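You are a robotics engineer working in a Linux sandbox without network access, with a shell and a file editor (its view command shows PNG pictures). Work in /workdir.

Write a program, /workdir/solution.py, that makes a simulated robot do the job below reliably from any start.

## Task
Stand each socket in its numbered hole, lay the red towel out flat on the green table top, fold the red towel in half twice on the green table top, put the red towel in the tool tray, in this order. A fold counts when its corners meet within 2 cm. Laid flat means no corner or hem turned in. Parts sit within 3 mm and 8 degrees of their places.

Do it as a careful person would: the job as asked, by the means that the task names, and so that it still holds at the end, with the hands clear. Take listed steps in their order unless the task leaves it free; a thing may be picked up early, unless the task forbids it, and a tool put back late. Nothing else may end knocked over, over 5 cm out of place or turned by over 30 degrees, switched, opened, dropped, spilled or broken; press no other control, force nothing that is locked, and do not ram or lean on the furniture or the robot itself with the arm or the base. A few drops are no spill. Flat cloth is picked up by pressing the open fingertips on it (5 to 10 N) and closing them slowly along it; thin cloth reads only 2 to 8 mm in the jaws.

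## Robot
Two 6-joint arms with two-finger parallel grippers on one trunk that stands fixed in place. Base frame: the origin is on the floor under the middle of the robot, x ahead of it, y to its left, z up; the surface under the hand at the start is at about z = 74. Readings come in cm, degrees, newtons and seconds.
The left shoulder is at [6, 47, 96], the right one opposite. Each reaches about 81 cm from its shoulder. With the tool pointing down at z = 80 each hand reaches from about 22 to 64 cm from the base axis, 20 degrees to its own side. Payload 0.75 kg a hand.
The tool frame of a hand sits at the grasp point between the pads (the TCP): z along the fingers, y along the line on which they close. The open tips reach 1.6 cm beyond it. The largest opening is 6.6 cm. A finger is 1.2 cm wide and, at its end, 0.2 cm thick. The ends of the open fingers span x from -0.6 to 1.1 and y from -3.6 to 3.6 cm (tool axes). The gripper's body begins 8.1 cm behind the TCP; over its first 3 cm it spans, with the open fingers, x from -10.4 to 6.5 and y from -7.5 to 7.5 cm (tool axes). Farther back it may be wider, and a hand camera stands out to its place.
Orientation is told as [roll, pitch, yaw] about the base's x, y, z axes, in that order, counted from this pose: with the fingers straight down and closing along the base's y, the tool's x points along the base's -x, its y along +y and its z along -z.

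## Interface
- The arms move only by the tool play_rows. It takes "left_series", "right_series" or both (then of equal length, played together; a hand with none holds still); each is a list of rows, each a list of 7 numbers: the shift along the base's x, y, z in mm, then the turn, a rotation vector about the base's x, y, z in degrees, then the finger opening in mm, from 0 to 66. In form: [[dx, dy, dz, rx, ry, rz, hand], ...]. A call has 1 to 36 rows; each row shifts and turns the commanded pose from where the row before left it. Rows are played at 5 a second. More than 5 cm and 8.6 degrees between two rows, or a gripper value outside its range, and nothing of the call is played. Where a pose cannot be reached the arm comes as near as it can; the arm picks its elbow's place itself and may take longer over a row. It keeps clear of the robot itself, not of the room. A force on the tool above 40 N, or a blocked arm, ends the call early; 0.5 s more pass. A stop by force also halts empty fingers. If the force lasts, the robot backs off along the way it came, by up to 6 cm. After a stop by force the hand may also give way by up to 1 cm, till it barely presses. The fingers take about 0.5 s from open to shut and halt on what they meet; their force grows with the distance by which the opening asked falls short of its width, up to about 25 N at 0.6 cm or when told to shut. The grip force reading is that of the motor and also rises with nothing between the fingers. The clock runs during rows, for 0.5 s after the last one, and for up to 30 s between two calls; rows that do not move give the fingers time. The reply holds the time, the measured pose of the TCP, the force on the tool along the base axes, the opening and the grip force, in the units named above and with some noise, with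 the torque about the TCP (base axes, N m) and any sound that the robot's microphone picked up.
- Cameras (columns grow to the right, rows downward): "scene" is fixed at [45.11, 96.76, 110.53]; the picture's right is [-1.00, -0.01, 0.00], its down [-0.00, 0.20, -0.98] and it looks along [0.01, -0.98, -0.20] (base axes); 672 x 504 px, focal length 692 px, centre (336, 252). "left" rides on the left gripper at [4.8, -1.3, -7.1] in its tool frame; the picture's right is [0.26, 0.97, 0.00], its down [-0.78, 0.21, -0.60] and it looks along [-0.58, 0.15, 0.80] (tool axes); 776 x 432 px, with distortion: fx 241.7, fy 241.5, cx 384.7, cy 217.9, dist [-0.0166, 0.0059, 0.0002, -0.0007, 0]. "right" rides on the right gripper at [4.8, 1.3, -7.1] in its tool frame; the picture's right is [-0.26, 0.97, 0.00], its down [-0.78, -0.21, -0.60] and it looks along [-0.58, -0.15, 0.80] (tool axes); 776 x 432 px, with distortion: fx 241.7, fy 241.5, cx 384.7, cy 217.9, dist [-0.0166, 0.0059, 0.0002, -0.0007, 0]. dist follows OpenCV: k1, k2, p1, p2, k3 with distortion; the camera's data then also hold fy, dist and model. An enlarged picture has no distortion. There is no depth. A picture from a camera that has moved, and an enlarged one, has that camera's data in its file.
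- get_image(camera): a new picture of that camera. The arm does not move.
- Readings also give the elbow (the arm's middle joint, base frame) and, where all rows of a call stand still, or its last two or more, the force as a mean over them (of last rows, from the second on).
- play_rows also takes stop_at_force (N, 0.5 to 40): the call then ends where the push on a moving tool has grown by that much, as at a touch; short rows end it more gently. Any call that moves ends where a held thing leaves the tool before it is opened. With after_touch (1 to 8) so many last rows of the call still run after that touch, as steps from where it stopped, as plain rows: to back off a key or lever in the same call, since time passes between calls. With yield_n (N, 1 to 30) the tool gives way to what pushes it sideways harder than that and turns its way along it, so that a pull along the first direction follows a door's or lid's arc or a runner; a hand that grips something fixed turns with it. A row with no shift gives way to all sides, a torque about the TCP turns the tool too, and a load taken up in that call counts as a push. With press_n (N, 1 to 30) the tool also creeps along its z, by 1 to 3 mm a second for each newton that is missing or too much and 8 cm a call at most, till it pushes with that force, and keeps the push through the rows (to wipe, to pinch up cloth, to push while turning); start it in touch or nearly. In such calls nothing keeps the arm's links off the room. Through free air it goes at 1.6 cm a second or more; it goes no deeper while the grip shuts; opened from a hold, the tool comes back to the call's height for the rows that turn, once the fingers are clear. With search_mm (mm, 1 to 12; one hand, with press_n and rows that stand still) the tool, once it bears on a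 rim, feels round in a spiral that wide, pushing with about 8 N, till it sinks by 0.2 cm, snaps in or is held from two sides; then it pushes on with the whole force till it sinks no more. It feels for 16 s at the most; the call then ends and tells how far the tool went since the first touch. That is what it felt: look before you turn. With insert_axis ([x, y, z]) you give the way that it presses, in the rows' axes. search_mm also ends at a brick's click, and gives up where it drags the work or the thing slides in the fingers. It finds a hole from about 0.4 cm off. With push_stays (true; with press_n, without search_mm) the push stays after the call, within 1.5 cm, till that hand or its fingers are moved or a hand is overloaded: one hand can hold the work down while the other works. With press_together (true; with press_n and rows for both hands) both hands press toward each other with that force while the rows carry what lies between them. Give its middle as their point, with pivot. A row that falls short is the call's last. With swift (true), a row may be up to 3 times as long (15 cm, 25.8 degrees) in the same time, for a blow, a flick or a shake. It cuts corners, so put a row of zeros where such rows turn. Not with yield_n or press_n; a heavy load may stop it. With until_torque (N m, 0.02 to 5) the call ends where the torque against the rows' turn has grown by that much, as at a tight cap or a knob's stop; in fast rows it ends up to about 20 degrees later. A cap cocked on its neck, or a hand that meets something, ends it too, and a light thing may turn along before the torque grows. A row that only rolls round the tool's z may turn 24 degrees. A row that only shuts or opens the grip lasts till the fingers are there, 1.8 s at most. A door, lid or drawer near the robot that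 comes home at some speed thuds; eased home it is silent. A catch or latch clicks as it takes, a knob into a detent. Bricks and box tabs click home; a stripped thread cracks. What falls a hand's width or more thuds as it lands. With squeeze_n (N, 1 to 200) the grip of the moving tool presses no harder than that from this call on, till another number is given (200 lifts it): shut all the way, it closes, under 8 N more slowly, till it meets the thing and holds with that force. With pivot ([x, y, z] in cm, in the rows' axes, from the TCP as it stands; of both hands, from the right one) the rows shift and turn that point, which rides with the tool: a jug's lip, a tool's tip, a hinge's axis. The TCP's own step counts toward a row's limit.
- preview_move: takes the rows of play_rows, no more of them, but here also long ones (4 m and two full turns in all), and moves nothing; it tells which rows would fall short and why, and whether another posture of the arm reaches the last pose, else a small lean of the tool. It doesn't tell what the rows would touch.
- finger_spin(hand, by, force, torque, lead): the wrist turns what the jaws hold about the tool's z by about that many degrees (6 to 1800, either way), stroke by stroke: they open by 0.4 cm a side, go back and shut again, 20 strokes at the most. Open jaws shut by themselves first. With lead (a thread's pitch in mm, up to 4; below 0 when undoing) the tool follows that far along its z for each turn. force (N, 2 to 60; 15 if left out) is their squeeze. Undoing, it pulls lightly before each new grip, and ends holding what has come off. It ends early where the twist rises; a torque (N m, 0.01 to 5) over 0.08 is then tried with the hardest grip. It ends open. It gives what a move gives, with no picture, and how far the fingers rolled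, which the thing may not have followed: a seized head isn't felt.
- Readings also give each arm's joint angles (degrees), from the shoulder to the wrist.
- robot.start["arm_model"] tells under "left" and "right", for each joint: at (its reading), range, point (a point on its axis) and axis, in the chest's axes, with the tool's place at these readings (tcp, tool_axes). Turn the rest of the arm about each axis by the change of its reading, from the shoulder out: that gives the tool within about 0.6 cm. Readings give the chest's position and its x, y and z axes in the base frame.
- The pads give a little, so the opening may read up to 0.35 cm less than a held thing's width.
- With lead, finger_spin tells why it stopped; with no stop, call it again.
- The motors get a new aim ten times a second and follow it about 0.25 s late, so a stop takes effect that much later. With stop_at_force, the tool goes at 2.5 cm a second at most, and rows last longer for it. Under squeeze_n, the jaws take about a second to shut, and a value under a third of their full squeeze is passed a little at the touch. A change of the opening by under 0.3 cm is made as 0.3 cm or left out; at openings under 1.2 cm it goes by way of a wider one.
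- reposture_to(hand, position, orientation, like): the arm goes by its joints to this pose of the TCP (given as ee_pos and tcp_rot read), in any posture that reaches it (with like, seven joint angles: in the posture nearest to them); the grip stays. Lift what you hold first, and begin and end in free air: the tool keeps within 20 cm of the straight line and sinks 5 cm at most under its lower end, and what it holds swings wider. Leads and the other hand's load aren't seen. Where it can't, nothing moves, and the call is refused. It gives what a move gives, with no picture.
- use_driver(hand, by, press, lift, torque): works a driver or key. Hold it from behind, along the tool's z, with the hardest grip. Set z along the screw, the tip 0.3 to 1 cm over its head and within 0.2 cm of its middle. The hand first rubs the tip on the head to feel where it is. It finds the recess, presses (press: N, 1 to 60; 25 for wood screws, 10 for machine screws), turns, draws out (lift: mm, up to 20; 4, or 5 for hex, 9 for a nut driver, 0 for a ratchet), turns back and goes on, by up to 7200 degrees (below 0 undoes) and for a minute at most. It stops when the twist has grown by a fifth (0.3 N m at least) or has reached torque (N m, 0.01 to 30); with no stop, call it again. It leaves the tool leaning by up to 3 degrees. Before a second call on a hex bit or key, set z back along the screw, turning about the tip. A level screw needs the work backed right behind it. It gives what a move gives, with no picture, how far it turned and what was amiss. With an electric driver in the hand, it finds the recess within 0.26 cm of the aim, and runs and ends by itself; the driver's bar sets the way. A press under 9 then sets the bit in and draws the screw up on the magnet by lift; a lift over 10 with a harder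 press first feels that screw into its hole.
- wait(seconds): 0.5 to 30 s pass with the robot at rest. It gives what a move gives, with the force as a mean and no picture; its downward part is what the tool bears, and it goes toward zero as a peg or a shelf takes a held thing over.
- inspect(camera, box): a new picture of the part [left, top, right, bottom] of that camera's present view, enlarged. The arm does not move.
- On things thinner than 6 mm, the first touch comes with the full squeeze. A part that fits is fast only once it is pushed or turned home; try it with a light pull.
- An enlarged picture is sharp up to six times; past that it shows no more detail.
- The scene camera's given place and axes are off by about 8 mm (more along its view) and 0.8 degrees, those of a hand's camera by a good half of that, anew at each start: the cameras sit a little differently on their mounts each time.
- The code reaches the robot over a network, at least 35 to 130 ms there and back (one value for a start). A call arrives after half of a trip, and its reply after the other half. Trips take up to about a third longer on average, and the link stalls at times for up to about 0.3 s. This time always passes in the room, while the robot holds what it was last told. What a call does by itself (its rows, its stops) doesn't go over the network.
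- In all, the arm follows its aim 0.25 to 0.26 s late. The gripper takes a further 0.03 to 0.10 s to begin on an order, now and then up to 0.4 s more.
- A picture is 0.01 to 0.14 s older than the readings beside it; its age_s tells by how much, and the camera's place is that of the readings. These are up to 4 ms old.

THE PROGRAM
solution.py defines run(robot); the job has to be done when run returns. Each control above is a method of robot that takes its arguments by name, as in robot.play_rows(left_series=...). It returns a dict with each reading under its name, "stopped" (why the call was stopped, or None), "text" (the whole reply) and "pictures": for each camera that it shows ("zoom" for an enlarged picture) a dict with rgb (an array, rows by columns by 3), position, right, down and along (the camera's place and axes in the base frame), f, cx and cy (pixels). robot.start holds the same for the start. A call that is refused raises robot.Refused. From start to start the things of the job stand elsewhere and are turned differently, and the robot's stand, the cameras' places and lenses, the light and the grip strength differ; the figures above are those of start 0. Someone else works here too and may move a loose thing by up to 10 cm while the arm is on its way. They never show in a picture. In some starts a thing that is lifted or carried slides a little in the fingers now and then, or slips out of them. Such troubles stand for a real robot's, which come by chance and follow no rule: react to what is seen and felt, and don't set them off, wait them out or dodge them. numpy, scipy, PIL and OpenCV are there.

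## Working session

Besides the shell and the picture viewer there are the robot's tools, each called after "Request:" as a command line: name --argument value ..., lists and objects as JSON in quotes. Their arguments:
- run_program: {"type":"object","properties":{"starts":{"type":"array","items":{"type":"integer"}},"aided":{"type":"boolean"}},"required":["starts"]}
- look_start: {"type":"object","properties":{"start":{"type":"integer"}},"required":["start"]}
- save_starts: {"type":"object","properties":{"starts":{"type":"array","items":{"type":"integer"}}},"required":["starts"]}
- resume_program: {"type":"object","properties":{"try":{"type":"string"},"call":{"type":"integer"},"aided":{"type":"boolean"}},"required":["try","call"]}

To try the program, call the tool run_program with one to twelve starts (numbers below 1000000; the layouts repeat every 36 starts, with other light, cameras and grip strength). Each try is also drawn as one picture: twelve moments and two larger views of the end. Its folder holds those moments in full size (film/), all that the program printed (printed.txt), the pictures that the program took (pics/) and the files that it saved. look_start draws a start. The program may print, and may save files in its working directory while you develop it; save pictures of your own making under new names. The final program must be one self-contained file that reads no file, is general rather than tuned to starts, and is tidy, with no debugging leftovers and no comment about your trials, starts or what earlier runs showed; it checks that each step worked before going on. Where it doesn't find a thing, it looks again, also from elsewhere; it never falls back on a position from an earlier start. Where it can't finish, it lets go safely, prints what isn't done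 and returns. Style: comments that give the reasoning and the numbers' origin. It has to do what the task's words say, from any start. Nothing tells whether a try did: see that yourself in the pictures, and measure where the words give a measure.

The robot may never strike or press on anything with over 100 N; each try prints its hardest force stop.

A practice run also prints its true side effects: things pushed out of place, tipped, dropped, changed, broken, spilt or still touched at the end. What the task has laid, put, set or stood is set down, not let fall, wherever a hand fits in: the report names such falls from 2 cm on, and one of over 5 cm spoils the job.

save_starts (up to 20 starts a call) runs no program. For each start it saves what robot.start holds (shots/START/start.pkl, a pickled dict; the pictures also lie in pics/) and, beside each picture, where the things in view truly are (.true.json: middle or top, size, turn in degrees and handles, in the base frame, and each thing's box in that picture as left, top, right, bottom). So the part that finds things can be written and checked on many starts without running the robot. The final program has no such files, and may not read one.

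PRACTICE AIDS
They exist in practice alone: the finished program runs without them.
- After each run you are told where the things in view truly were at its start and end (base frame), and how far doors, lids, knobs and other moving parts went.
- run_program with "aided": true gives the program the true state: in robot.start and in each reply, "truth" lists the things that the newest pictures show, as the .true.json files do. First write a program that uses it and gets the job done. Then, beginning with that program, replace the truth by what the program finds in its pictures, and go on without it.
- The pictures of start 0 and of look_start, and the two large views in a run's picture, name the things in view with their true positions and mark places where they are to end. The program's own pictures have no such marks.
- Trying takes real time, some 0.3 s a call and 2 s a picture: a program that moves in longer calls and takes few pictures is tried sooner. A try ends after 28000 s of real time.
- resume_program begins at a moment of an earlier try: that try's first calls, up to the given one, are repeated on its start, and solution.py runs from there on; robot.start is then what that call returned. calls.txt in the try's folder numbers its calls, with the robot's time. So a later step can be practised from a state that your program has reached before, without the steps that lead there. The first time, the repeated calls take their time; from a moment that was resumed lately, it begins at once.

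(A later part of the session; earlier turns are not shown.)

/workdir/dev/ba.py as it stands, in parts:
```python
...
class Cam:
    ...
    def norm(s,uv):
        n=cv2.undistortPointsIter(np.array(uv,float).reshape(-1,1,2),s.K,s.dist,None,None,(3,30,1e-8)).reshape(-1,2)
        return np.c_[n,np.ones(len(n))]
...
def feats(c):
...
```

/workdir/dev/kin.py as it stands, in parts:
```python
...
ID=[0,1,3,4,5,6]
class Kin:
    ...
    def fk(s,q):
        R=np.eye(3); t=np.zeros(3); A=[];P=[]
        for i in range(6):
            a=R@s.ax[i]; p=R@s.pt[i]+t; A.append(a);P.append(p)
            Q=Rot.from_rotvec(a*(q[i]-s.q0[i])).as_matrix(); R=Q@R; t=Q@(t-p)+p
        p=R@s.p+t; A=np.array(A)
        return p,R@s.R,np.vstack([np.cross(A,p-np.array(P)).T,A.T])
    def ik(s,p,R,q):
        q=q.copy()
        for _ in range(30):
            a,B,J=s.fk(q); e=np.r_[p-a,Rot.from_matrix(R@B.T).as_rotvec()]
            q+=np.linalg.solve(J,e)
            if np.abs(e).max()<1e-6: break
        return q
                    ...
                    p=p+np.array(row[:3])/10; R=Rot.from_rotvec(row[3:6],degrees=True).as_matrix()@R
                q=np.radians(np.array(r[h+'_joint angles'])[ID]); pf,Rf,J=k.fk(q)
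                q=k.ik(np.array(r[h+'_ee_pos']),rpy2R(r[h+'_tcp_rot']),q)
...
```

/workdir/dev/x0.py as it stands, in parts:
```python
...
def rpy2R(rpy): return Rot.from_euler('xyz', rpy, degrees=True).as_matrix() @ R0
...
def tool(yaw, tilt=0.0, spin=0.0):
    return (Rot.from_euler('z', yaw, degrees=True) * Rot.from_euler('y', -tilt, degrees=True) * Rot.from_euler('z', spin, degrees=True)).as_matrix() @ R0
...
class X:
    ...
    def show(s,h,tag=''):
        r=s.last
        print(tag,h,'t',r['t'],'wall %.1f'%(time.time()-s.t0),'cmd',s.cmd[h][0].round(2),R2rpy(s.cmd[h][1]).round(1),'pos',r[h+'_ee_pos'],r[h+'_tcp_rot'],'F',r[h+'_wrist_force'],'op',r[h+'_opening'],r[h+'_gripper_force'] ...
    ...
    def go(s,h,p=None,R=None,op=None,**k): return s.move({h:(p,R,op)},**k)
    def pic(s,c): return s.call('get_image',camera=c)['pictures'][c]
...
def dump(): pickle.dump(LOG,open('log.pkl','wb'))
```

```bash
cd /workdir/dev && cat > e3.py <<'E'
SH={'right':np.array([6,-47.]),'left':np.array([6,47.])}
def az(h,p): d=np.array(p[:2])-SH[h]; return np.degrees(np.arctan2(d[1],d[0]))
def run(robot):
    x=X(robot); rng=np.random.default_rng(0)
    x.go('left',[32,30,100],tool(-20))
    for p,t,s in [([45,-45,95],-25,0),([38,-47,95],-15,30),([55,-50,92],-25,0),([58,-50,88],-10,0),([55,-51,88],0,60),([58,-51,86],20,0),([45,-47,86],20,-30),([36,-40,86],20,0),([36,-54,87],0,0),([66,-48,86],25,0),([60,-30,88],10,0)]:
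        x.go('right',p,tool(az('right',p),t,s),hold=2); x.show('right'); x.pic('right')
    x.go('right',[52,-50,86],tool(0,20),hold=2)
    for ax in range(3):
        for d in [.2]*4+[-.2]*9+[.2]*7:
            p=x.cmd['right'][0].copy(); p[ax]+=d; x.go('right',p); x.show('right','step')
    x.go('right',[45,-20,95],tool(30,0))
    P=[]
    for i in range(14):
        while 1:
            r=rng.uniform(35,62); a=rng.uniform(35,70); p=[6+r*np.cos(np.radians(a)),-47+r*np.sin(np.radians(a)),rng.uniform(81,98)]; t=rng.uniform(-15,30)
            if p[0]>34 and np.hypot(r-20*np.sin(np.radians(t)),p[2]+20*np.cos(np.radians(t))-96)<57 and (p[1]>3 or p[2]>88): break
        s=rng.uniform(-70,70); P.append((p,t,s))
        x.go('right',[p[0],p[1],max(p[2],88)],tool(a,t,s)); x.go('right',p,hold=1); x.show('right'); x.pic('right')
    x.go('right',[35,-30,100],tool(20))
    for p,t,s in P:
        p=[p[0],-p[1],p[2] if p[1]<-3 else max(p[2],88)]
        x.go('left',[p[0],p[1],max(p[2],88)],tool(az('left',p),t,-s)); x.go('left',p,hold=1); x.show('left'); x.pic('left')
    dump()
E
cat x0.py e3.py > ../solution.py
```

```text
(no output)
```

Request:
run_program --starts '[23,10]'

```text
start 23: the program ran to its end; ended at 178 s after 170 calls; force stops 0; side effects: none; picture: runs/006_start23/film.png
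truly, at the start (base frame, cm): socket block middle [58.4, -51.8, 75.3], turned -81.0 degrees; thirteen millimetre socket middle [44.1, -54.0, 76.3], turned -89.0 degrees; seventeen millimetre socket middle [33.3, -38.7, 76.3], turned -89.0 degrees; nineteen millimetre socket middle [39.0, -46.6, 76.3], turned -89.0 degrees; twenty-two millimetre socket middle [33.6, -54.2, 76.3], turned -89.0 degrees; twenty-seven millimetre socket middle [43.8, -39.0, 76.3], turned -89.0 degrees; red towel middle [49.6, -16.8, 75.6], its own corners [[45.5, -17.1, 74.1], [45.3, -28.1, 77.6], [55.1, -27.3, 74.1], [55.7, -2.7, 74.1]], 31% lying open; green table top top [60.0, 7.7, 74.0], turned 90.0 degrees; tray top [39.0, -47.1, 74.4], turned -89.0 degrees; tool tray middle [39.0, -47.1, 75.1], turned -89.0 degrees
truly, at the end (base frame, cm): socket block middle [58.4, -51.8, 75.3], turned -81.0 degrees; thirteen millimetre socket middle [44.1, -54.0, 76.3], turned -89.0 degrees; seventeen millimetre socket middle [33.3, -38.7, 76.3], turned -89.0 degrees; nineteen millimetre socket middle [39.0, -46.6, 76.3], turned -89.0 degrees; twenty-two millimetre socket middle [33.6, -54.2, 76.3], turned -89.0 degrees; twenty-seven millimetre socket middle [43.8, -39.0, 76.3], turned -89.0 degrees; red towel middle [49.6, -16.8, 75.6], its own corners [[45.5, -17.1, 74.1], [45.3, -28.1, 77.6], [55.1, -27.3, 74.1], [55.7, -2.7, 74.1]], 31% lying open; green table top top [60.0, 7.7, 74.0], turned 90.0 degrees; tray top [39.0, -47.1, 74.4], turned -89.0 degrees; tool tray middle [39.0, -47.1, 75.1], turned -89.0 degrees
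22.05 90.87] [ -0.6   1.4 -62.3] pos [37.8, 21.9, 92.11] [-1.9, 0.6, -62.5] F [0.1, -2.0, 2.5] op 6.6 0.1 q [37.5, 14.4, 0.0, 98.1, 1.6, 68.8, -25.6] None
 left t 139.2 wall 201.8 cmd [37.25  9.91 91.54] [  27.   -13.1 -115.9] pos [37.32, 10.1, 91.48] [23.8, -12.8, -115.4] F [3.5, -3.6, -0.3] op 6.6 0.1 q [49.2, 14.0, 0.0, 104.6, 2.2, 34.6, -65.0] None
 left t 141.3 wall 205.3 cmd [42.5   4.24 93.49] [  14.9   -8.3 -111.1] pos [42.39, 4.5, 94.13] [12.8, -8.3, -111.3] F [-5.1, 7.4, -1.8] op 6.6 0.1 q [49.0, 32.4, 0.0, 66.7, 1.3, 65.7, -61.8] None
 left t 145.8 wall 211.3 cmd [41.   14.21 94.63] [-15.1 -22.1  -7.4] pos [40.97, 14.08, 94.17] [-15.1, -20.6, -8.0] F [4.3, -4.1, -1.5] op 6.6 0.0 q [42.8, 11.8, 0.0, 101.7, 1.8, 41.2, 30.8] None
 left t 149.0 wall 216.3 cmd [41.39 11.49 88.02] [  6.9 -20.7 -64.1] pos [41.17, 11.77, 88.83] [5.3, -20.4, -63.9] F [-3.0, 3.4, 0.2] op 6.6 0.1 q [44.4, 21.0, 0.0, 97.7, 2.6, 40.4, -20.3] None
 left t 152.4 wall 221.3 cmd [41.28 -3.39 88.  ] [  18.3   -7.6 -123.2] pos [41.21, -3.05, 88.53] [15.7, -7.7, -122.8] F [-6.4, 9.6, -1.3] op 6.6 0.1 q [54.5, 45.7, 0.0, 54.0, 1.2, 62.9, -67.6] None
 left t 156.9 wall 227.8 cmd [42.22 19.5  93.34] [  2.8  10.7 -22.2] pos [42.25, 19.48, 92.85] [2.3, 12.5, -22.6] F [5.4, -4.3, -1.2] op 6.6 0.1 q [36.8, 31.1, 0.0, 71.1, 0.8, 90.6, 13.9] None
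 left t 161.3 wall 234.1 cmd [42.45  1.13 96.51] [  16.7  -10.1 -111.2] pos [42.5, 1.46, 97.21] [14.3, -10.0, -110.9] F [-6.6, 7.9, -2.7] op 6.6 0.0 q [50.8, 35.9, 0.0, 55.1, 1.4, 71.7, -59.0] None
 left t 166.5 wall 241.6 cmd [40.54  2.8  88.18] [-21.1 -12.7   8.2] pos [40.47, 3.22, 87.19] [-20.1, -11.9, 7.8] F [5.0, -6.9, -1.1] op 6.6 0.0 q [51.6, 31.5, 0.0, 83.9, 0.7, 41.3, 56.8] None
 left t 169.3 wall 245.9 cmd [42.11 19.21 89.09] [ -0.8  -4.2 -26.9] pos [42.07, 19.28, 88.71] [-1.9, -2.7, -26.6] F [6.1, -5.3, -1.1] op 6.6 0.1 q [37.0, 23.1, 0.0, 91.8, 1.5, 62.2, 9.6] None
 left t 172.6 wall 250.2 cmd [45.34 14.81 96.87] [ 11.4 -11.  -85.7] pos [45.35, 15.16, 95.96] [8.0, -9.6, -85.1] F [-1.4, 0.1, -3.4] op 6.6 0.1 q [38.4, 22.4, 0.0, 79.2, 1.6, 66.1, -46.6] None
 left t 175.6 wall 254.7 cmd [36.81 14.48 97.04] [ -0.2   6.  -48.3] pos [36.86, 14.79, 97.93] [-1.5, 6.3, -48.5] F [-5.2, 5.2, -1.8] op 6.6 0.0 q [45.7, 22.6, 0.0, 74.3, 1.2, 89.5, -2.8] None
 left t 177.9 wall 258.1 cmd [42.72 13.01 90.48] [ -7.3  12.5 -73.4] pos [42.55, 13.1, 91.34] [-9.1, 12.6, -73.5] F [-8.6, 6.9, -2.7] op 6.6 0.0 q [42.3, 44.6, 0.0, 50.5, 1.4, 100.5, -30.2] None

start 10: the program ran to its end; ended at 193 s after 170 calls; force stops 0; side effects: none; picture: runs/006_start10/film.png
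truly, at the start (base frame, cm): socket block middle [60.7, -48.3, 75.3], turned 83.0 degrees; thirteen millimetre socket middle [45.2, -54.5, 76.3], turned -86.0 degrees; seventeen millimetre socket middle [33.5, -39.8, 76.3], turned -86.0 degrees; nineteen millimetre socket middle [39.6, -47.4, 76.3], turned -86.0 degrees; twenty-two millimetre socket middle [34.7, -55.2, 76.3], turned -86.0 degrees; twenty-seven millimetre socket middle [44.1, -39.5, 76.3], turned -86.0 degrees; red towel middle [49.5, -15.2, 75.6], its own corners [[45.2, -15.3, 74.1], [44.5, -27.1, 77.7], [51.0, -25.3, 74.1], [59.6, -4.9, 74.1]], 29% lying open; green table top top [60.0, 7.7, 74.0], turned 90.0 degrees; tray top [39.7, -47.9, 74.4], turned -86.0 degrees; tool tray middle [39.7, -47.9, 75.1], turned -86.0 degrees
truly, at the end (base frame, cm): socket block middle [60.7, -48.3, 75.3], turned 83.0 degrees; thirteen millimetre socket middle [45.2, -54.5, 76.3], turned -86.0 degrees; seventeen millimetre socket middle [33.5, -39.8, 76.3], turned -86.0 degrees; nineteen millimetre socket middle [39.6, -47.4, 76.3], turned -86.0 degrees; twenty-two millimetre socket middle [34.7, -55.2, 76.3], turned -86.0 degrees; twenty-seven millimetre socket middle [44.1, -39.5, 76.3], turned -86.0 degrees; red towel middle [49.5, -15.2, 75.6], its own corners [[45.2, -15.3, 74.1], [44.5, -27.1, 77.7], [51.0, -25.3, 74.1], [59.6, -4.9, 74.1]], 29% lying open; green table top top [60.0, 7.7, 74.0], turned 90.0 degrees; tray top [39.7, -47.9, 74.4], turned -86.0 degrees; tool tray middle [39.7, -47.9, 75.1], turned -86.0 degrees
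05 90.87] [ -0.6   1.4 -62.3] pos [37.68, 21.89, 92.21] [-2.1, 0.5, -62.5] F [1.2, -1.0, 2.4] op 6.6 0.1 q [37.6, 14.3, 0.0, 98.1, 1.8, 69.0, -25.7] None
 left t 151.4 wall 214.6 cmd [37.25  9.91 91.54] [  27.   -13.1 -115.9] pos [37.3, 10.16, 91.73] [24.2, -13.0, -115.7] F [2.8, -3.0, 0.0] op 6.6 0.1 q [49.0, 13.6, 0.0, 104.9, 2.6, 34.3, -65.7] None
 left t 153.8 wall 218.9 cmd [42.5   4.24 93.49] [  14.9   -8.3 -111.1] pos [42.41, 4.37, 94.1] [12.6, -8.6, -111.5] F [-6.2, 5.8, -1.2] op 6.6 0.1 q [48.9, 32.7, 0.0, 66.2, 1.8, 66.0, -62.2] None
 left t 158.6 wall 225.1 cmd [41.   14.21 94.63] [-15.1 -22.1  -7.4] pos [40.97, 14.13, 94.34] [-15.4, -20.9, -8.3] F [4.7, -4.0, -0.5] op 6.6 0.0 q [42.6, 11.5, 0.0, 101.8, 2.3, 41.1, 30.0] None
 left t 162.0 wall 230.4 cmd [41.39 11.49 88.02] [  6.9 -20.7 -64.1] pos [41.16, 11.96, 88.88] [5.0, -20.3, -63.3] F [-4.9, 3.9, 1.0] op 6.6 0.1 q [44.2, 20.8, 0.0, 97.9, 2.7, 40.5, -20.0] None
 left t 165.7 wall 236.7 cmd [41.28 -3.39 88.  ] [  18.3   -7.6 -123.2] pos [41.38, -3.05, 88.56] [15.7, -8.1, -122.8] F [-6.0, 8.4, -1.0] op 6.6 0.1 q [54.2, 45.9, 0.0, 53.7, 1.7, 62.8, -68.0] None
 left t 170.5 wall 243.8 cmd [42.22 19.5  93.34] [  2.8  10.7 -22.2] pos [42.22, 19.57, 92.94] [2.0, 12.1, -22.4] F [4.2, -3.5, -1.4] op 6.6 0.1 q [36.7, 30.6, 0.0, 71.7, 1.0, 90.1, 13.9] None
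 left t 175.1 wall 250.4 cmd [42.45  1.13 96.51] [  16.7  -10.1 -111.2] pos [42.59, 1.59, 97.14] [14.2, -10.1, -110.9] F [-6.0, 7.5, -1.4] op 6.6 0.0 q [50.7, 35.8, 0.0, 55.4, 1.5, 71.6, -59.3] None
 left t 180.3 wall 260.0 cmd [40.54  2.8  88.18] [-21.1 -12.7   8.2] pos [40.56, 3.27, 87.28] [-20.2, -12.0, 8.0] F [4.5, -6.2, -1.3] op 6.6 0.1 q [51.5, 31.5, 0.0, 84.0, 0.7, 41.2, 56.9] None
 left t 183.4 wall 264.2 cmd [42.11 19.21 89.09] [ -0.8  -4.2 -26.9] pos [42.04, 19.18, 88.88] [-2.2, -2.8, -26.6] F [5.1, -5.2, -1.6] op 6.6 0.0 q [36.9, 22.9, 0.0, 91.7, 1.9, 62.3, 9.4] None
 left t 187.1 wall 269.7 cmd [45.34 14.81 96.87] [ 11.4 -11.  -85.7] pos [45.37, 15.2, 96.36] [8.0, -10.0, -85.4] F [-2.4, 0.8, -2.5] op 6.6 0.0 q [38.2, 22.1, 0.0, 78.9, 1.9, 66.4, -47.1] None
 left t 190.3 wall 275.1 cmd [36.81 14.48 97.04] [ -0.2   6.  -48.3] pos [36.81, 14.85, 98.04] [-1.5, 6.3, -48.4] F [-4.6, 5.0, -2.0] op 6.6 0.1 q [45.7, 22.4, 0.0, 74.4, 1.2, 89.5, -2.8] None
 left t 192.9 wall 279.4 cmd [42.72 13.01 90.48] [ -7.3  12.5 -73.4] pos [42.48, 13.12, 91.36] [-9.3, 12.4, -73.1] F [-8.7, 6.8, -1.7] op 6.6 0.0 q [42.2, 44.3, 0.0, 50.9, 1.7, 100.2, -29.9] None
```

```bash
cd /workdir/runs; ls; grep step 00*_start23/printed.txt | cut -c1-130; tail -1 00*_start23/printed.txt | cut -c1-100; ls -l --time-style=full-iso 00*_start{23,10}/log.pkl
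```

```text
002_start1
004_start4
005_start4
006_start10
006_start23
step right t 32.1 wall 55.0 cmd [ 52.2 -50.   86. ] [  0. -20.   0.] pos [51.52, -49.83, 84.6] [0.5, -18.5, 0.2] F [2.5, -0.3, -2.
step right t 32.9 wall 55.7 cmd [ 52.4 -50.   86. ] [  0. -20.   0.] pos [51.56, -49.83, 84.64] [0.5, -18.6, 0.2] F [-1.9, 0.7, -2
step right t 33.8 wall 56.5 cmd [ 52.6 -50.   86. ] [  0. -20.   0.] pos [51.84, -49.86, 84.89] [0.4, -19.0, 0.2] F [-3.0, 0.8, -1
step right t 34.5 wall 57.2 cmd [ 52.8 -50.   86. ] [  0. -20.   0.] pos [52.14, -49.87, 85.15] [0.4, -19.4, 0.2] F [-3.5, 0.3, -1
step right t 35.2 wall 58.8 cmd [ 52.6 -50.   86. ] [  0. -20.   0.] pos [52.18, -49.87, 85.19] [0.4, -19.4, 0.2] F [1.6, 0.9, -0.
step right t 36.0 wall 59.5 cmd [ 52.4 -50.   86. ] [  0. -20.   0.] pos [52.05, -49.89, 85.08] [0.4, -19.2, 0.2] F [5.4, -0.4, -0
step right t 36.7 wall 60.8 cmd [ 52.2 -50.   86. ] [  0. -20.   0.] pos [51.81, -49.86, 84.88] [0.4, -18.9, 0.1] F [5.7, -1.0, -1
step right t 37.5 wall 61.5 cmd [ 52. -50.  86.] [  0. -20.   0.] pos [51.56, -49.87, 84.68] [0.5, -18.6, 0.1] F [5.5, 1.1, -1.8] 
step right t 38.2 wall 62.2 cmd [ 51.8 -50.   86. ] [  0. -20.   0.] pos [51.29, -49.85, 84.61] [0.5, -18.5, 0.1] F [7.3, 0.1, -1.
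step right t 39.0 wall 63.0 cmd [ 51.6 -50.   86. ] [  0. -20.   0.] pos [51.08, -49.83, 84.68] [0.5, -18.5, 0.1] F [7.2, 0.3, -1.
step right t 39.7 wall 63.8 cmd [ 51.4 -50.   86. ] [  0. -20.   0.] pos [50.95, -49.83, 84.64] [0.5, -18.5, 0.1] F [7.0, -0.4, -1
step right t 40.5 wall 65.3 cmd [ 51.2 -50.   86. ] [  0. -20.   0.] pos [50.76, -49.81, 84.62] [0.5, -18.5, 0.1] F [6.7, -0.6, -2
step right t 41.2 wall 66.2 cmd [ 51. -50.  86.] [  0. -20.   0.] pos [50.54, -49.85, 84.66] [0.5, -18.5, 0.2] F [6.0, -0.4, -1.7]
step right t 42.0 wall 67.0 cmd [ 51.2 -50.   86. ] [  0. -20.   0.] pos [50.53, -49.86, 84.67] [0.5, -18.6, 0.1] F [1.7, 1.1, -2.
step right t 42.7 wall 67.9 cmd [ 51.4 -50.   86. ] [  0. -20.   0.] pos [50.6, -49.88, 84.74] [0.5, -18.7, 0.1] F [-1.4, 0.4, -2.
step right t 43.5 wall 68.7 cmd [ 51.6 -50.   86. ] [  0. -20.   0.] pos [50.84, -49.89, 84.96] [0.4, -19.0, 0.2] F [-2.4, 1.0, -2
step right t 44.2 wall 69.6 cmd [ 51.8 -50.   86. ] [  0. -20.   0.] pos [51.03, -49.88, 85.13] [0.4, -19.2, 0.2] F [-3.7, 0.9, -1
step right t 45.0 wall 70.6 cmd [ 52. -50.  86.] [  0. -20.   0.] pos [51.31, -49.9, 85.38] [0.4, -19.5, 0.1] F [-4.4, 0.6, -2.2] 
step right t 45.7 wall 72.1 cmd [ 52.2 -50.   86. ] [  0. -20.   0.] pos [51.57, -49.93, 85.65] [0.4, -19.9, 0.0] F [-5.2, -0.6, -
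step right t 46.4 wall 73.2 cmd [ 52.4 -50.   86. ] [  0. -20.   0.] pos [51.82, -49.94, 85.85] [0.4, -20.1, 0.1] F [-5.7, 0.4, 1.
step right t 47.2 wall 74.1 cmd [ 52.4 -49.8  86. ] [  0. -20.   0.] pos [51.88, -49.88, 85.91] [0.4, -20.1, -0.1] F [-6.4, -0.3, 
step right t 47.9 wall 75.2 cmd [ 52.4 -49.6  86. ] [  0. -20.   0.] pos [51.92, -49.69, 85.93] [0.4, -20.1, 0.0] F [-4.0, -0.3, 0
step right t 48.7 wall 76.1 cmd [ 52.4 -49.4  86. ] [  0. -20.   0.] pos [51.92, -49.44, 85.93] [0.4, -20.1, 0.0] F [-3.0, -1.0, 0
step right t 49.4 wall 77.1 cmd [ 52.4 -49.2  86. ] [  0. -20.   0.] pos [51.97, -49.3, 85.91] [0.5, -20.1, -0.1] F [-1.9, 0.4, 1.
step right t 50.2 wall 78.1 cmd [ 52.4 -49.4  86. ] [  0. -20.   0.] pos [51.97, -49.25, 85.91] [0.4, -20.1, 0.0] F [-3.2, -0.6, 1
step right t 50.9 wall 79.7 cmd [ 52.4 -49.6  86. ] [  0. -20.   0.] pos [51.96, -49.42, 85.93] [0.3, -20.1, 0.2] F [-3.6, 0.9, 1.
step right t 51.7 wall 80.5 cmd [ 52.4 -49.8  86. ] [  0. -20.   0.] pos [51.97, -49.58, 85.92] [0.3, -20.2, 0.2] F [-4.2, 1.3, 0.
step right t 52.4 wall 81.5 cmd [ 52.4 -50.   86. ] [  0. -20.   0.] pos [51.97, -49.77, 85.92] [0.3, -20.2, 0.2] F [-4.1, 0.1, 0.
step right t 53.2 wall 82.4 cmd [ 52.4 -50.2  86. ] [  0. -20.   0.] pos [51.96, -50.03, 85.94] [0.3, -20.2, 0.2] F [-4.1, 0.7, 1.
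step right t 54.0 wall 83.2 cmd [ 52.4 -50.4  86. ] [  0. -20.   0.] pos [51.96, -50.23, 85.93] [0.3, -20.2, 0.2] F [-2.2, 0.6, 0.
step right t 54.7 wall 84.0 cmd [ 52.4 -50.6  86. ] [  0. -20.   0.] pos [51.97, -50.41, 85.95] [0.3, -20.3, 0.2] F [-3.0, 0.3, 0.
step right t 55.4 wall 84.7 cmd [ 52.4 -50.8  86. ] [  0. -20.   0.] pos [51.97, -50.59, 85.96] [0.3, -20.3, 0.2] F [-3.2, 0.6, 0.
step right t 56.2 wall 86.5 cmd [ 52.4 -51.   86. ] [  0. -20.   0.] pos [51.92, -50.78, 85.93] [0.3, -20.2, 0.2] F [-5.3, 0.7, 0.
step right t 56.9 wall 87.7 cmd [ 52.4 -50.8  86. ] [  0. -20.   0.] pos [51.94, -50.78, 85.94] [0.3, -20.2, 0.2] F [-3.5, 0.4, 0.
step right t 57.7 wall 88.5 cmd [ 52.4 -50.6  86. ] [  0. -20.   0.] pos [51.93, -50.64, 85.93] [0.4, -20.1, -0.1] F [-5.4, -0.1, 
step right t 58.4 wall 89.2 cmd [ 52.4 -50.4  86. ] [  0. -20.   0.] pos [51.94, -50.51, 85.93] [0.3, -20.0, -0.1] F [-5.2, 0.7, 0
step right t 59.2 wall 90.1 cmd [ 52.4 -50.2  86. ] [  0. -20.   0.] pos [51.96, -50.29, 85.9] [0.3, -20.0, -0.1] F [-4.1, 0.5, 0.
step right t 59.9 wall 90.9 cmd [ 52.4 -50.   86. ] [  0. -20.   0.] pos [51.99, -50.07, 85.94] [0.3, -20.0, -0.1] F [-3.7, 0.4, 0
step right t 60.7 wall 91.7 cmd [ 52.4 -49.8  86. ] [  0. -20.   0.] pos [52.01, -49.86, 85.93] [0.3, -20.0, 0.0] F [-2.8, -0.8, 0
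step right t 61.4 wall 93.0 cmd [ 52.4 -49.6  86. ] [  0. -20.   0.] pos [52.03, -49.64, 85.91] [0.4, -20.0, -0.1] F [-3.5, -0.8, 
step right t 62.2 wall 93.8 cmd [ 52.4 -49.6  86.2] [  0. -20.   0.] pos [52.0, -49.6, 85.89] [0.4, -19.8, -0.1] F [-2.9, 0.2, -0.
step right t 62.9 wall 94.8 cmd [ 52.4 -49.6  86.4] [  0. -20.   0.] pos [51.89, -49.56, 85.87] [0.4, -19.5, -0.1] F [-3.7, -0.1, 
step right t 63.7 wall 95.7 cmd [ 52.4 -49.6  86.6] [  0. -20.   0.] pos [51.78, -49.55, 85.87] [0.4, -19.1, -0.1] F [-3.4, -0.4, 
step right t 64.4 wall 96.7 cmd [ 52.4 -49.6  86.8] [  0. -20.   0.] pos [51.71, -49.54, 85.85] [0.5, -18.8, -0.1] F [-3.5, 0.1, -
step right t 65.2 wall 97.6 cmd [ 52.4 -49.6  86.6] [  0. -20.   0.] pos [51.73, -49.55, 85.87] [0.5, -18.9, -0.1] F [-1.9, 0.0, -
step right t 65.9 wall 98.6 cmd [ 52.4 -49.6  86.4] [  0. -20.   0.] pos [51.81, -49.54, 85.9] [0.4, -19.2, -0.1] F [-0.3, 0.4, 1.
step right t 66.6 wall 100.1 cmd [ 52.4 -49.6  86.2] [  0. -20.   0.] pos [51.93, -49.54, 85.94] [0.4, -19.4, -0.1] F [0.0, 0.4, 0
step right t 67.4 wall 101.1 cmd [ 52.4 -49.6  86. ] [  0. -20.   0.] pos [52.04, -49.59, 85.97] [0.3, -19.9, -0.1] F [-0.2, -0.1,
step right t 68.1 wall 101.9 cmd [ 52.4 -49.6  85.8] [  0. -20.   0.] pos [52.16, -49.59, 85.99] [0.3, -20.1, -0.1] F [-0.9, -0.2,
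step right t 68.9 wall 102.6 cmd [ 52.4 -49.6  85.6] [  0. -20.   0.] pos [52.2, -49.59, 85.91] [0.3, -20.2, -0.1] F [0.6, -0.4, 3
step right t 69.6 wall 103.3 cmd [ 52.4 -49.6  85.4] [  0. -20.   0.] pos [52.27, -49.59, 85.76] [0.3, -20.4, -0.1] F [1.2, -0.1, 
step right t 70.4 wall 104.1 cmd [ 52.4 -49.6  85.2] [  0. -20.   0.] pos [52.26, -49.59, 85.58] [0.3, -20.3, -0.1] F [1.2, 0.0, 1
step right t 71.1 wall 104.8 cmd [ 52.4 -49.6  85. ] [  0. -20.   0.] pos [52.3, -49.61, 85.34] [0.2, -20.4, -0.1] F [1.2, -0.7, 3
step right t 71.9 wall 106.1 cmd [ 52.4 -49.6  85.2] [  0. -20.   0.] pos [52.24, -49.58, 85.29] [0.2, -20.3, -0.1] F [-0.4, -0.6,
step right t 72.6 wall 106.8 cmd [ 52.4 -49.6  85.4] [  0. -20.   0.] pos [52.18, -49.58, 85.27] [0.3, -20.1, -0.1] F [-0.4, 1.2, 
step right t 73.4 wall 107.6 cmd [ 52.4 -49.6  85.6] [  0. -20.   0.] pos [52.04, -49.58, 85.22] [0.3, -19.7, -0.1] F [-0.8, -0.2,
step right t 74.1 wall 108.2 cmd [ 52.4 -49.6  85.8] [  0. -20.   0.] pos [51.97, -49.54, 85.21] [0.3, -19.5, -0.1] F [-0.1, 0.2, 
step right t 74.9 wall 109.0 cmd [ 52.4 -49.6  86. ] [  0. -20.   0.] pos [51.85, -49.53, 85.16] [0.4, -19.1, -0.1] F [-0.2, -0.1,
step right t 75.6 wall 109.7 cmd [ 52.4 -49.6  86.2] [  0. -20.   0.] pos [51.78, -49.53, 85.15] [0.4, -18.8, -0.1] F [-1.0, 0.8, 
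step right t 76.3 wall 110.6 cmd [ 52.4 -49.6  86.4] [  0. -20.   0.] pos [51.69, -49.51, 85.14] [0.5, -18.5, 0.0] F [-1.7, -0.1, 
 left t 177.9 wall 258.1 cmd [42.72 13.01 90.48] [ -7.3  12.5 -73.4] pos [42.55, 13.1, 91.34] [-9.1,
-rw-r--r-- 1 agent agent 295044 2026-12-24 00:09:00.649654550 +0000 006_start10/log.pkl
-rw-r--r-- 1 agent agent 295041 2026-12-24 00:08:39.449216972 +0000 006_start23/log.pkl
```

```bash
cd /workdir/dev && cat > lag.py <<'E'
from kin import *
import cv2
np.set_printoptions(precision=2,suppress=True,linewidth=200)
img=np.full((4*260,6*300,3),255,np.uint8); row=0
for s,run in ((23,'006_start23'),(10,'006_start10')):
    st=pickle.load(open(f'/workdir/shots/{s}/start.pkl','rb')); L=pickle.load(open(f'/workdir/runs/{run}/log.pkl','rb'))
    for h in ('right','left'):
        k=Kin(st,h); p=np.array(st[h+'_ee_pos']); R=rpy2R(st[h+'_tcp_rot']); qc=k.q0; D=[]; play=np.zeros(6); W=np.radians([.3,1.3,.7,.3,.5,.3])
        for n,a,r in L:
            if n=='play_rows' and h+'_series' in a:
                for rw in a[h+'_series']:
                    p=p+np.array(rw[:3])/10; R=Rot.from_rotvec(rw[3:6],degrees=True).as_matrix()@R
                    qn=k.ik(p,R,qc); play=np.clip(play+(qn-qc)/W,-1,1); qc=qn
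            if 'left_ee_pos' in r and (n=='get_image' or (n=='play_rows' and len(a.get(h+'_series',[]))==1)):
                q=k.ik(np.array(r[h+'_ee_pos']),rpy2R(r[h+'_tcp_rot']),qc)
                pf,_,J=k.fk(q); wr=pf-20*rpy2R(r[h+'_tcp_rot'])[:,2]
                if not D or np.abs(D[-1][2]-qc).max()>1e-6: D.append((play.copy(),np.degrees(q-qc),qc,np.hypot(wr[0]-6,abs(wr[1])-47)))
        P=np.array([d[0] for d in D]); G=np.array([d[1] for d in D]); Rr=np.array([d[3] for d in D])
        for j in range(6):
            print(s,h,j,'up %.2f+-%.2f  down %.2f+-%.2f'%(G[P[:,j]>.99,j].mean(),G[P[:,j]>.99,j].std(),G[P[:,j]<-.99,j].mean(),G[P[:,j]<-.99,j].std()))
            cv2.line(img,(j*300,row*260+130),(j*300+290,row*260+130),(0,0,0))
            for a,b,c in zip(P[:,j],G[:,j],Rr): cv2.circle(img,(int(j*300+(c-15)*6),int(row*260+130-b*45)),3,(255,0,0) if a>.99 else (0,0,255) if a<-.99 else (0,160,0),-1)
        row+=1
cv2.imwrite('/workdir/v/a.png',img)
E
python3 lag.py
```

```text
23 right 0 up -0.19+-0.09  down 0.00+-0.05
23 right 1 up -0.72+-0.03  down 1.40+-0.07
23 right 2 up 0.56+-0.06  down 1.43+-0.16
23 right 3 up 0.80+-0.05  down 0.81+-0.14
23 right 4 up -0.68+-0.19  down -0.21+-0.21
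23 right 5 up -0.91+-0.19  down -0.84+-0.09Traceback (most recent call last):
  File "/workdir/dev/lag.py", line 20, in <module>
    print(s,h,j,'up %.2f+-%.2f  down %.2f+-%.2f'%(G[P[:,j]>.99,j].mean(),G[P[:,j]>.99,j].std(),G[P[:,j]<-.99,j].mean(),G[P[:,j]<-.99,j].std()))
                                                    ~^^^^^
IndexError: too many indices for array: array is 1-dimensional, but 2 were indexed
```

View /workdir/v/a.png

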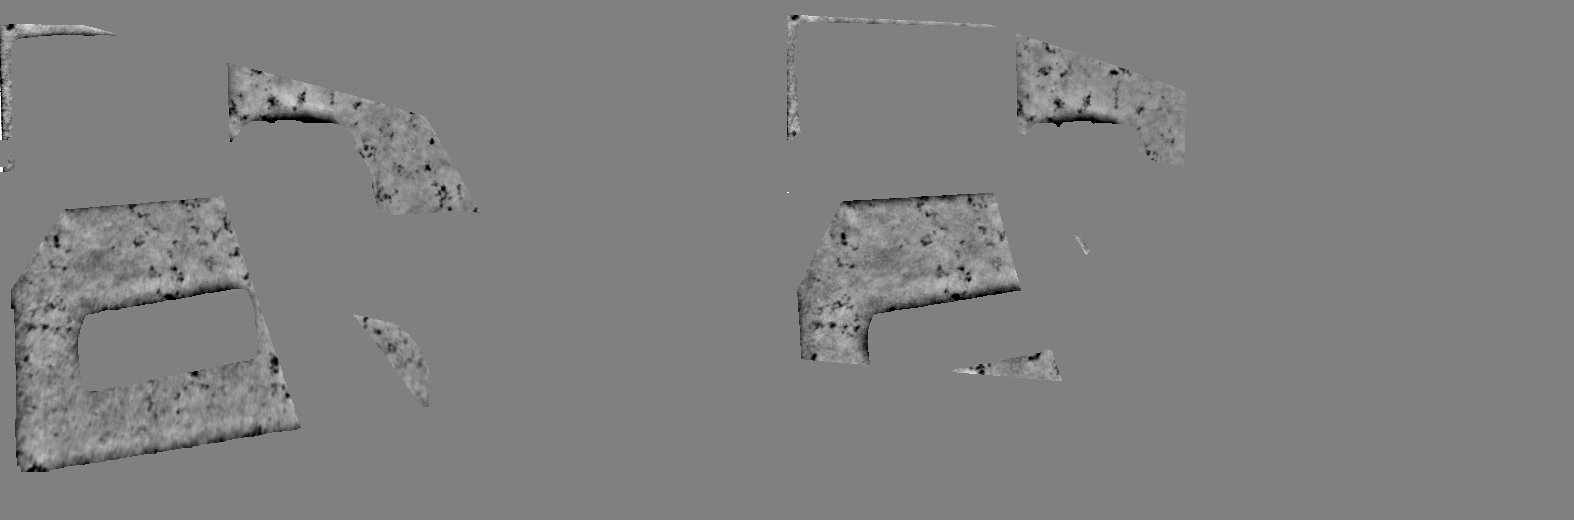

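```bash
cd /workdir/dev && python3 - <<'E'
import pickle
L=pickle.load(open('/workdir/runs/006_start23/log.pkl','rb'))
print([r for n,a,r in L if n=='get_image'][0].keys(), [r for n,a,r in L if n=='get_image'][0]['text'])
E
sed -i "s/if 'left_ee_pos' in r and (n=='get_image' or (n=='play_rows' and len(a.get(h+'_series',\[\]))==1)):/if n=='play_rows' and h+'_series' in a:/" lag.py && python3 lag.py
```

```text
dict_keys(['stopped', 'text', 'taken', 'pictures']) taken
23 right 0 up -0.25+-0.13  down -0.00+-0.12
23 right 1 up -0.51+-0.39  down 1.58+-0.40
23 right 2 up 0.19+-0.48  down 1.30+-0.64
23 right 3 up 0.67+-0.36  down 0.65+-0.36
23 right 4 up -0.57+-0.47  down 0.07+-0.53
23 right 5 up -0.69+-0.34  down -0.70+-0.33
23 left 0 up -0.73+-0.21  down -0.46+-0.11
23 left 1 up -0.17+-0.64  down 1.16+-0.26
23 left 2 up -1.22+-0.85  down -1.66+-0.91
23 left 3 up 1.53+-0.51  down 1.64+-0.81
23 left 4 up 2.38+-1.10  down 2.67+-1.69
23 left 5 up -1.37+-0.46  down -1.21+-0.80
10 right 0 up -0.14+-0.15  down 0.10+-0.17
10 right 1 up -0.60+-0.28  down 1.27+-0.47
10 right 2 up 0.14+-0.40  down 1.18+-0.36
10 right 3 up 0.23+-0.43  down 0.17+-0.40
10 right 4 up -0.42+-0.31  down 0.10+-0.40
10 right 5 up -0.25+-0.40  down -0.12+-0.44
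10 left 0 up -0.90+-0.21  down -0.55+-0.07
10 left 1 up -0.25+-0.81  down 0.76+-0.26
10 left 2 up -1.02+-0.71  down -1.66+-1.12
10 left 3 up 1.84+-0.64  down 1.93+-0.80
10 left 4 up 2.42+-1.21  down 2.58+-1.72
10 left 5 up -1.55+-0.62  down -1.43+-0.88
```

View /workdir/v/a.png

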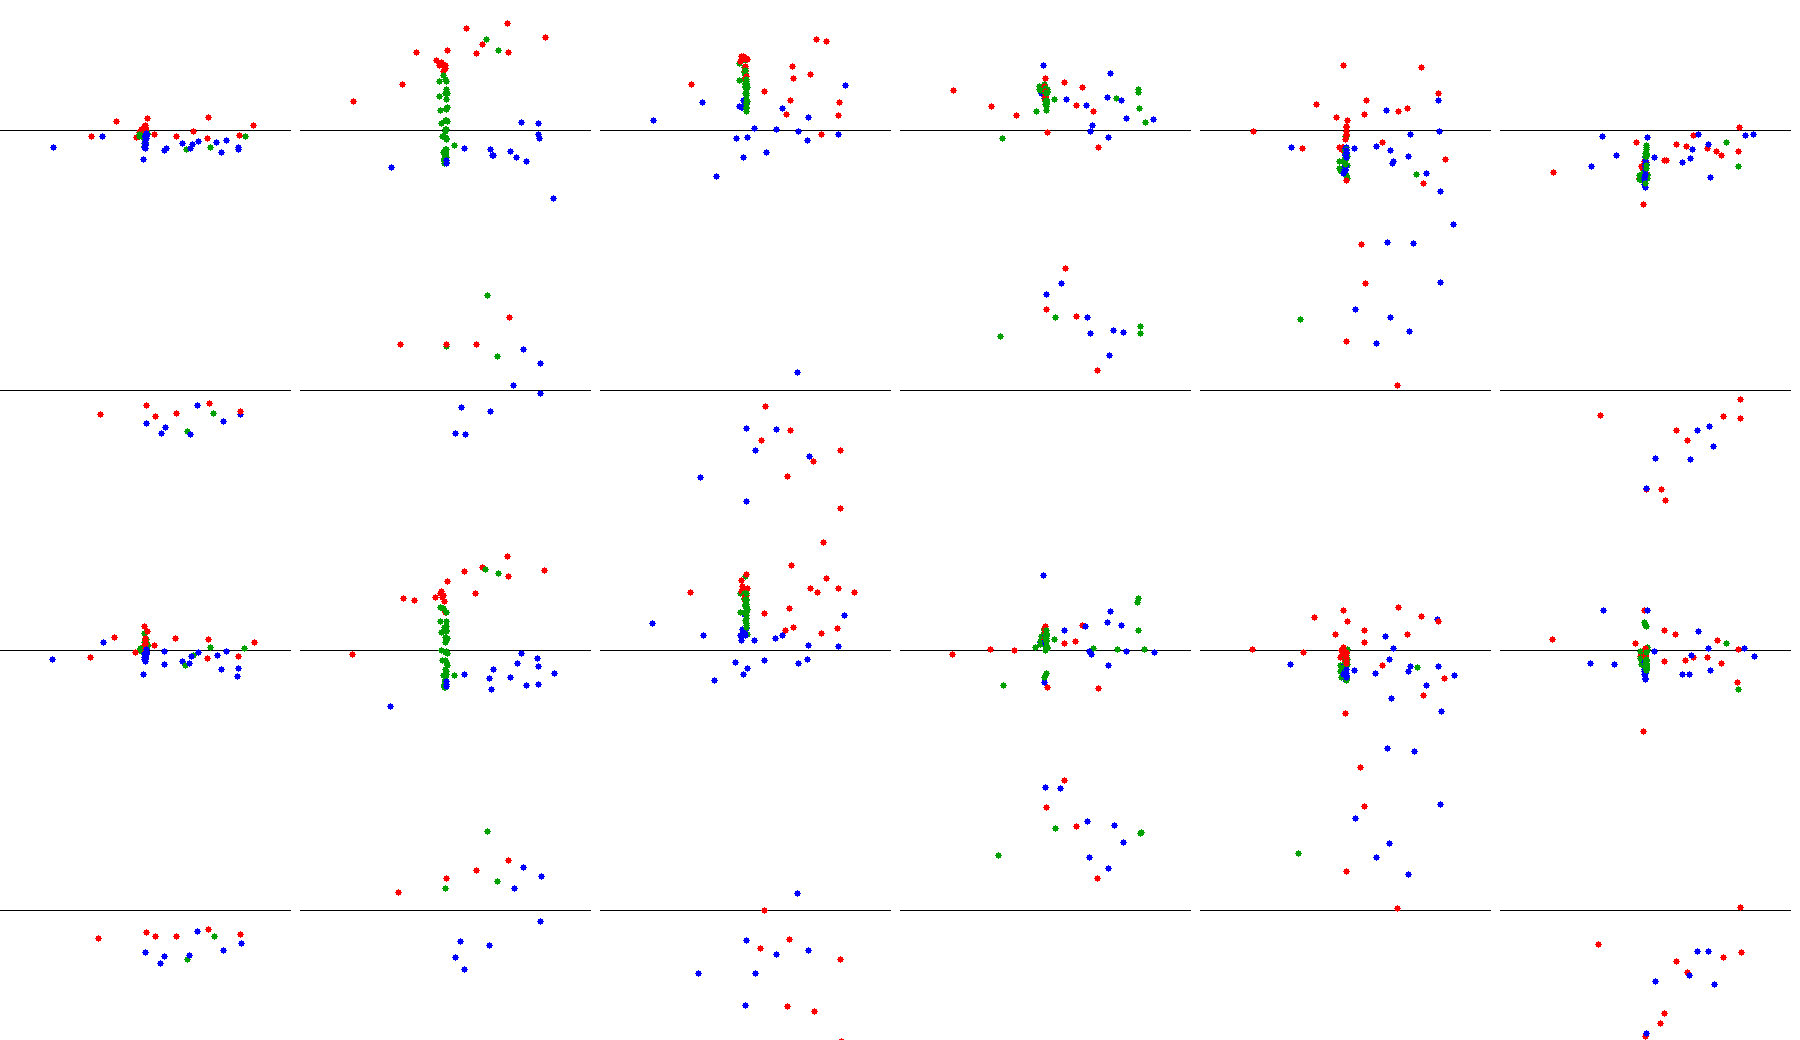

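```bash
cd /workdir/dev && cat > ba2.py <<'E'
from ba import *
from kin import *
import scipy.sparse as sp
np.set_printoptions(precision=2,suppress=True,linewidth=200)
s,run=sys.argv[1:3]
st=pickle.load(open(f'/workdir/shots/{s}/start.pkl','rb')); L=pickle.load(open(f'/workdir/runs/{run}/log.pkl','rb'))
fs=sorted(f for f in glob.glob(f'/workdir/runs/{run}/pics/*t.png') if '/000' not in f)
cams=[Cam(f) for f in fs]; reads=[]; last=None; dirs={'left':np.zeros(6),'right':np.zeros(6)}; prev=st
for n,a,r in L:
    if n=='get_image': reads.append((a['camera'],last,dirs[a['camera']].copy()))
    else:
        for h in dirs:
            d=np.array(r[h+'_joint angles'])[ID]-np.array(prev[h+'_joint angles'])[ID]
            dirs[h]=np.clip(dirs[h]+d/0.5,-1,1)
        last=prev=r
F=[feats(c) for c in cams]; M=[]
for i in range(len(cams)):
    for j in range(i):
        if F[i][2] is None or F[j][2] is None: continue
        m=cv2.BFMatcher().knnMatch(F[i][2],F[j][2],k=2)
        m=np.array([(a.queryIdx,a.trainIdx) for a,b in m if a.distance<0.8*b.distance and np.linalg.norm(F[i][0][a.queryIdx]-F[j][0][a.trainIdx])<12])
        if len(m)<10: continue
        H,ok=cv2.findHomography(F[i][0][m[:,0],:2],F[j][0][m[:,1],:2],cv2.RANSAC,0.25)
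        if ok is None or ok.sum()<10: continue
        m=m[ok.ravel()>0]; m=m[np.random.permutation(len(m))[:40]]
        M.append((i,j,cams[i].norm(F[i][1][m[:,0]]),cams[j].norm(F[j][1][m[:,1]])))
print([len(f[0]) for f in F]); print([sum(len(m[2]) for m in M if k in m[:2]) for k in range(len(cams))])
I=np.concatenate([[m[0]]*len(m[2]) for m in M]+[[m[1]]*len(m[2]) for m in M]); J=np.concatenate([[m[1]]*len(m[2]) for m in M]+[[m[0]]*len(m[2]) for m in M])
A=np.vstack([m[2] for m in M]+[m[3] for m in M]); B=np.vstack([m[3] for m in M]+[m[2] for m in M])
P0=np.array([c.p0 for c in cams]); R0_=np.array([c.R0 for c in cams]); n=len(cams)
def res(v):
    v=v.reshape(-1,6); P=P0+v[:,:3]; R=Rot.from_rotvec(v[:,3:],degrees=True).as_matrix()@R0_
    d=np.einsum('nij,nj->ni',R[I],A); X=P[I]+d*((74-P[I,2])/d[:,2])[:,None]; q=np.einsum('ni,nij->nj',X-P[J],R[J])
    return (q[:,:2]/q[:,2:]-B[:,:2])*240
v=np.zeros((n,6)); pri=np.tile([1,1,1,1/16,1/16,1/16],n)*0.05
for it in range(12):
    r=res(v); w=1/np.sqrt(1+(r**2).sum(1)/(4 if it>3 else 400)); Jm=sp.lil_matrix((2*len(I),6*n))
    rows=[];cols=[];vals=[]
    for k in range(6):
        for who,other in ((I,J),(J,I)):
            P=P0+v[:,:3]; R=Rot.from_rotvec(v[:,3:],degrees=True).as_matrix()@R0_
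            v2=v.copy(); v2[:,k]+=1e-4; P2=P0+v2[:,:3]; R2=Rot.from_rotvec(v2[:,3:],degrees=True).as_matrix()@R0_
            Pi,Ri,Pj,Rj=(P2,R2,P,R) if who is I else (P,R,P2,R2)
            d=np.einsum('nij,nj->ni',Ri[I],A); X=Pi[I]+d*((74-Pi[I,2])/d[:,2])[:,None]; q=np.einsum('ni,nij->nj',X-Pj[J],Rj[J])
            g=((q[:,:2]/q[:,2:]-B[:,:2])*240-r)/1e-4*w[:,None]
            rows.append(np.arange(2*len(I))); cols.append(np.repeat(who*6+k,2)); vals.append(g.ravel())
    Jm=sp.csr_matrix((np.concatenate(vals),(np.concatenate(rows),np.concatenate(cols))),shape=(2*len(I),6*n))
    H=(Jm.T@Jm).toarray()+np.diag(pri); v-=np.linalg.solve(H,Jm.T@(r*w[:,None]).ravel()+pri*v.ravel()).reshape(-1,6)
print('median px',np.median(np.linalg.norm(res(v),axis=1)))
for c,w in zip(cams,v): c.p=c.p0+w[:3]; c.R=Rot.from_rotvec(w[3:],degrees=True).as_matrix()@c.R0; c.rgb=None
pickle.dump((fs,[(c.p0,c.R0,c.p,c.R) for c in cams],v,reads),open(f'ba_{s}.pkl','wb'))
E
time python3 ba2.py 23 006_start23; python3 ba2.py 10 006_start10
cat > fit.py <<'E'
from kin import *
import sys
from scipy.optimize import least_squares
np.set_printoptions(precision=2,suppress=True,linewidth=200)
for s in (23,10):
  st=pickle.load(open(f'/workdir/shots/{s}/start.pkl','rb')); fs,C,v,reads=pickle.load(open(f'ba_{s}.pkl','rb'))
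  K={h:Kin(st,h) for h in ('left','right')}; D=[]
  for (p0,R0,p,R),(h,r,dr) in zip(C,reads):
      q=K[h].ik(np.array(r[h+'_ee_pos']),rpy2R(r[h+'_tcp_rot']),np.radians(np.array(r[h+'_joint angles'])[ID]))
      pt,Rt,J=K[h].fk(q); wr=pt-20*Rt[:,2]
      # gravity torque proxies
      com=pt-12*Rt[:,2]; g=np.array([np.cross(J[3:,j],com-pt)[2]+J[2,j] for j in range(6)])/30
      D.append((h,q,Rt.T@(p0-pt),Rt.T@R0,p,R,dr,g))
  for use in ([],['sag'],['back'],['sag','back'],['sag','back','base']):
    def res(x,show=False):
        out=[]; gauge=x[:4]; G=Rot.from_euler('z',gauge[2],degrees=True).as_matrix()
        for h,q,mp,mR,p,R,dr,g in D:
            t=x[4:34] if h=='left' else x[34:]
            dq=t[:6].copy()
            if 'sag' in use: dq+=t[12:18]*g
            if 'back' in use: dq+=t[18:24]*dr
            pt,Rt,_=K[h].fk(q+np.radians(dq)); pc=pt+Rt@(mp+t[6:9]); Rc=Rt@Rot.from_rotvec(t[9:12],degrees=True).as_matrix()@mR
            if 'base' in use: Q=Rot.from_rotvec(t[27:30],degrees=True).as_matrix(); pc=Q@(pc-K[h].pt[1])+K[h].pt[1]+t[24:27]; Rc=Q@Rc
            c=np.array([50,0,74]); pw=G@(p-c)*(1+gauge[3]/100)+c+[gauge[0],gauge[1],0]
            out.append(np.r_[(pw-pc)/0.1,Rot.from_matrix(G@R@Rc.T).as_rotvec(degrees=True)/0.3])
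        out=np.array(out)
        if show: return out*[.1,.1,.1,.3,.3,.3]
        return np.r_[out.ravel(),x[:4]/10,x[4:]/np.tile([3]*6+[.5]*6+[2]*6+[1]*6+[.5]*6,2)]
    r=least_squares(res,np.zeros(64)); o=res(r.x,True); print(s,use,'rms',o.std(0),'gauge',r.x[:4])
    if use==['sag','back']:
        for t in (r.x[4:34],r.x[34:]): print('   off',t[:6],'mount',t[6:12],'sag',t[12:18],'back',t[18:24])
E
python3 fit.py
```

```text
[1039, 1975, 676, 891, 1764, 788, 651, 930, 498, 925, 1357, 2077, 2269, 1715, 1900, 1963, 1665, 1142, 2312, 2169, 2060, 1981, 2102, 3148, 1766, 3112, 3992, 2291, 2130, 3142, 2846, 1657, 3583, 2170, 2780, 3401, 3292, 4920, 2104]
[305, 316, 217, 358, 319, 86, 159, 71, 11, 281, 786, 1041, 1064, 1006, 1015, 1013, 817, 772, 897, 972, 948, 698, 1067, 1258, 1108, 1082, 936, 971, 970, 984, 929, 577, 996, 775, 1000, 944, 1029, 1146, 1014]
median px 0.5335346042117088
[631, 1040, 597, 497, 869, 389, 406, 463, 209, 641, 865, 1434, 1496, 1252, 1341, 1301, 1116, 883, 1162, 1336, 1341, 1048, 1383, 1762, 1512, 2033, 2427, 1556, 1596, 1943, 1871, 1297, 2247, 1575, 1705, 2090, 2160, 3050, 1643]
[634, 1231, 639, 580, 1048, 421, 719, 443, 203, 737, 1221, 1224, 1411, 1061, 1057, 1299, 1309, 939, 1380, 1040, 1214, 1337, 1250, 1495, 1303, 1203, 1257, 1198, 1234, 1218, 1118, 1173, 1159, 1267, 1249, 1166, 1239, 1373, 1275]
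median px 0.3679447164252039
23 [] rms [0.16 0.14 0.17 0.13 0.14 0.15] gauge [ 0.3  -0.54 -0.69 -0.76]
23 ['sag'] rms [0.16 0.14 0.16 0.11 0.16 0.15] gauge [ 0.34 -0.52 -0.75 -0.68]
23 ['back'] rms [0.14 0.13 0.17 0.13 0.19 0.15] gauge [ 0.26 -0.54 -0.67 -0.76]
23 ['sag', 'back'] rms [0.14 0.13 0.15 0.13 0.2  0.15] gauge [ 0.29 -0.49 -0.73 -0.64]
   off [-1.96 -0.14  0.25  5.38  0.88  1.43] mount [-0.55  0.76  1.04 -0.25 -0.21 -0.09] sag [ 0.    0.02  0.13 -0.01  0.38  0.  ] back [ 0.06 -0.01 -0.02 -0.02  0.01 -0.03]
   off [-1.3  -1.24  2.17  3.08  1.12 -0.68] mount [ 0.08 -0.08  0.4  -0.75 -0.43 -0.02] sag [ 0.   -0.64  1.89  0.06 -0.91  0.  ] back [ 0.03 -0.16 -0.16 -0.07  0.11 -0.07]
23 ['sag', 'back', 'base'] rms [0.13 0.13 0.15 0.09 0.16 0.15] gauge [ 0.22 -0.54 -0.64 -0.53]
10 [] rms [0.02 0.02 0.03 0.05 0.04 0.03] gauge [ 0.23  0.3  -0.97  0.45]
10 ['sag'] rms [0.02 0.02 0.03 0.04 0.03 0.03] gauge [ 0.23  0.33 -0.96  0.49]
10 ['back'] rms [0.02 0.02 0.03 0.05 0.03 0.03] gauge [ 0.23  0.3  -0.97  0.47]
10 ['sag', 'back'] rms [0.02 0.02 0.03 0.04 0.03 0.03] gauge [ 0.23  0.34 -0.95  0.5 ]
   off [-0.07 -0.04 -0.35 -0.86  0.03  0.37] mount [ 0.09  0.44 -0.11 -0.22 -0.38 -0.05] sag [-0.   -0.1  -0.16  0.01  0.35  0.  ] back [ 0.02  0.01  0.02 -0.01  0.   -0.01]
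   off [ 0.49 -0.23  0.58 -0.39 -1.85  5.06] mount [ 0.41  0.1  -0.66  0.58  0.02  0.14] sag [-0.   -0.01  0.36  0.01  0.06  0.  ] back [ 0.    0.01 -0.   -0.03  0.   -0.01]
10 ['sag', 'back', 'base'] rms [0.02 0.02 0.02 0.03 0.03 0.03] gauge [ 0.22  0.31 -0.95  0.45]
real	0m28.129s
user	0m49.665s
sys	0m0.774s
```

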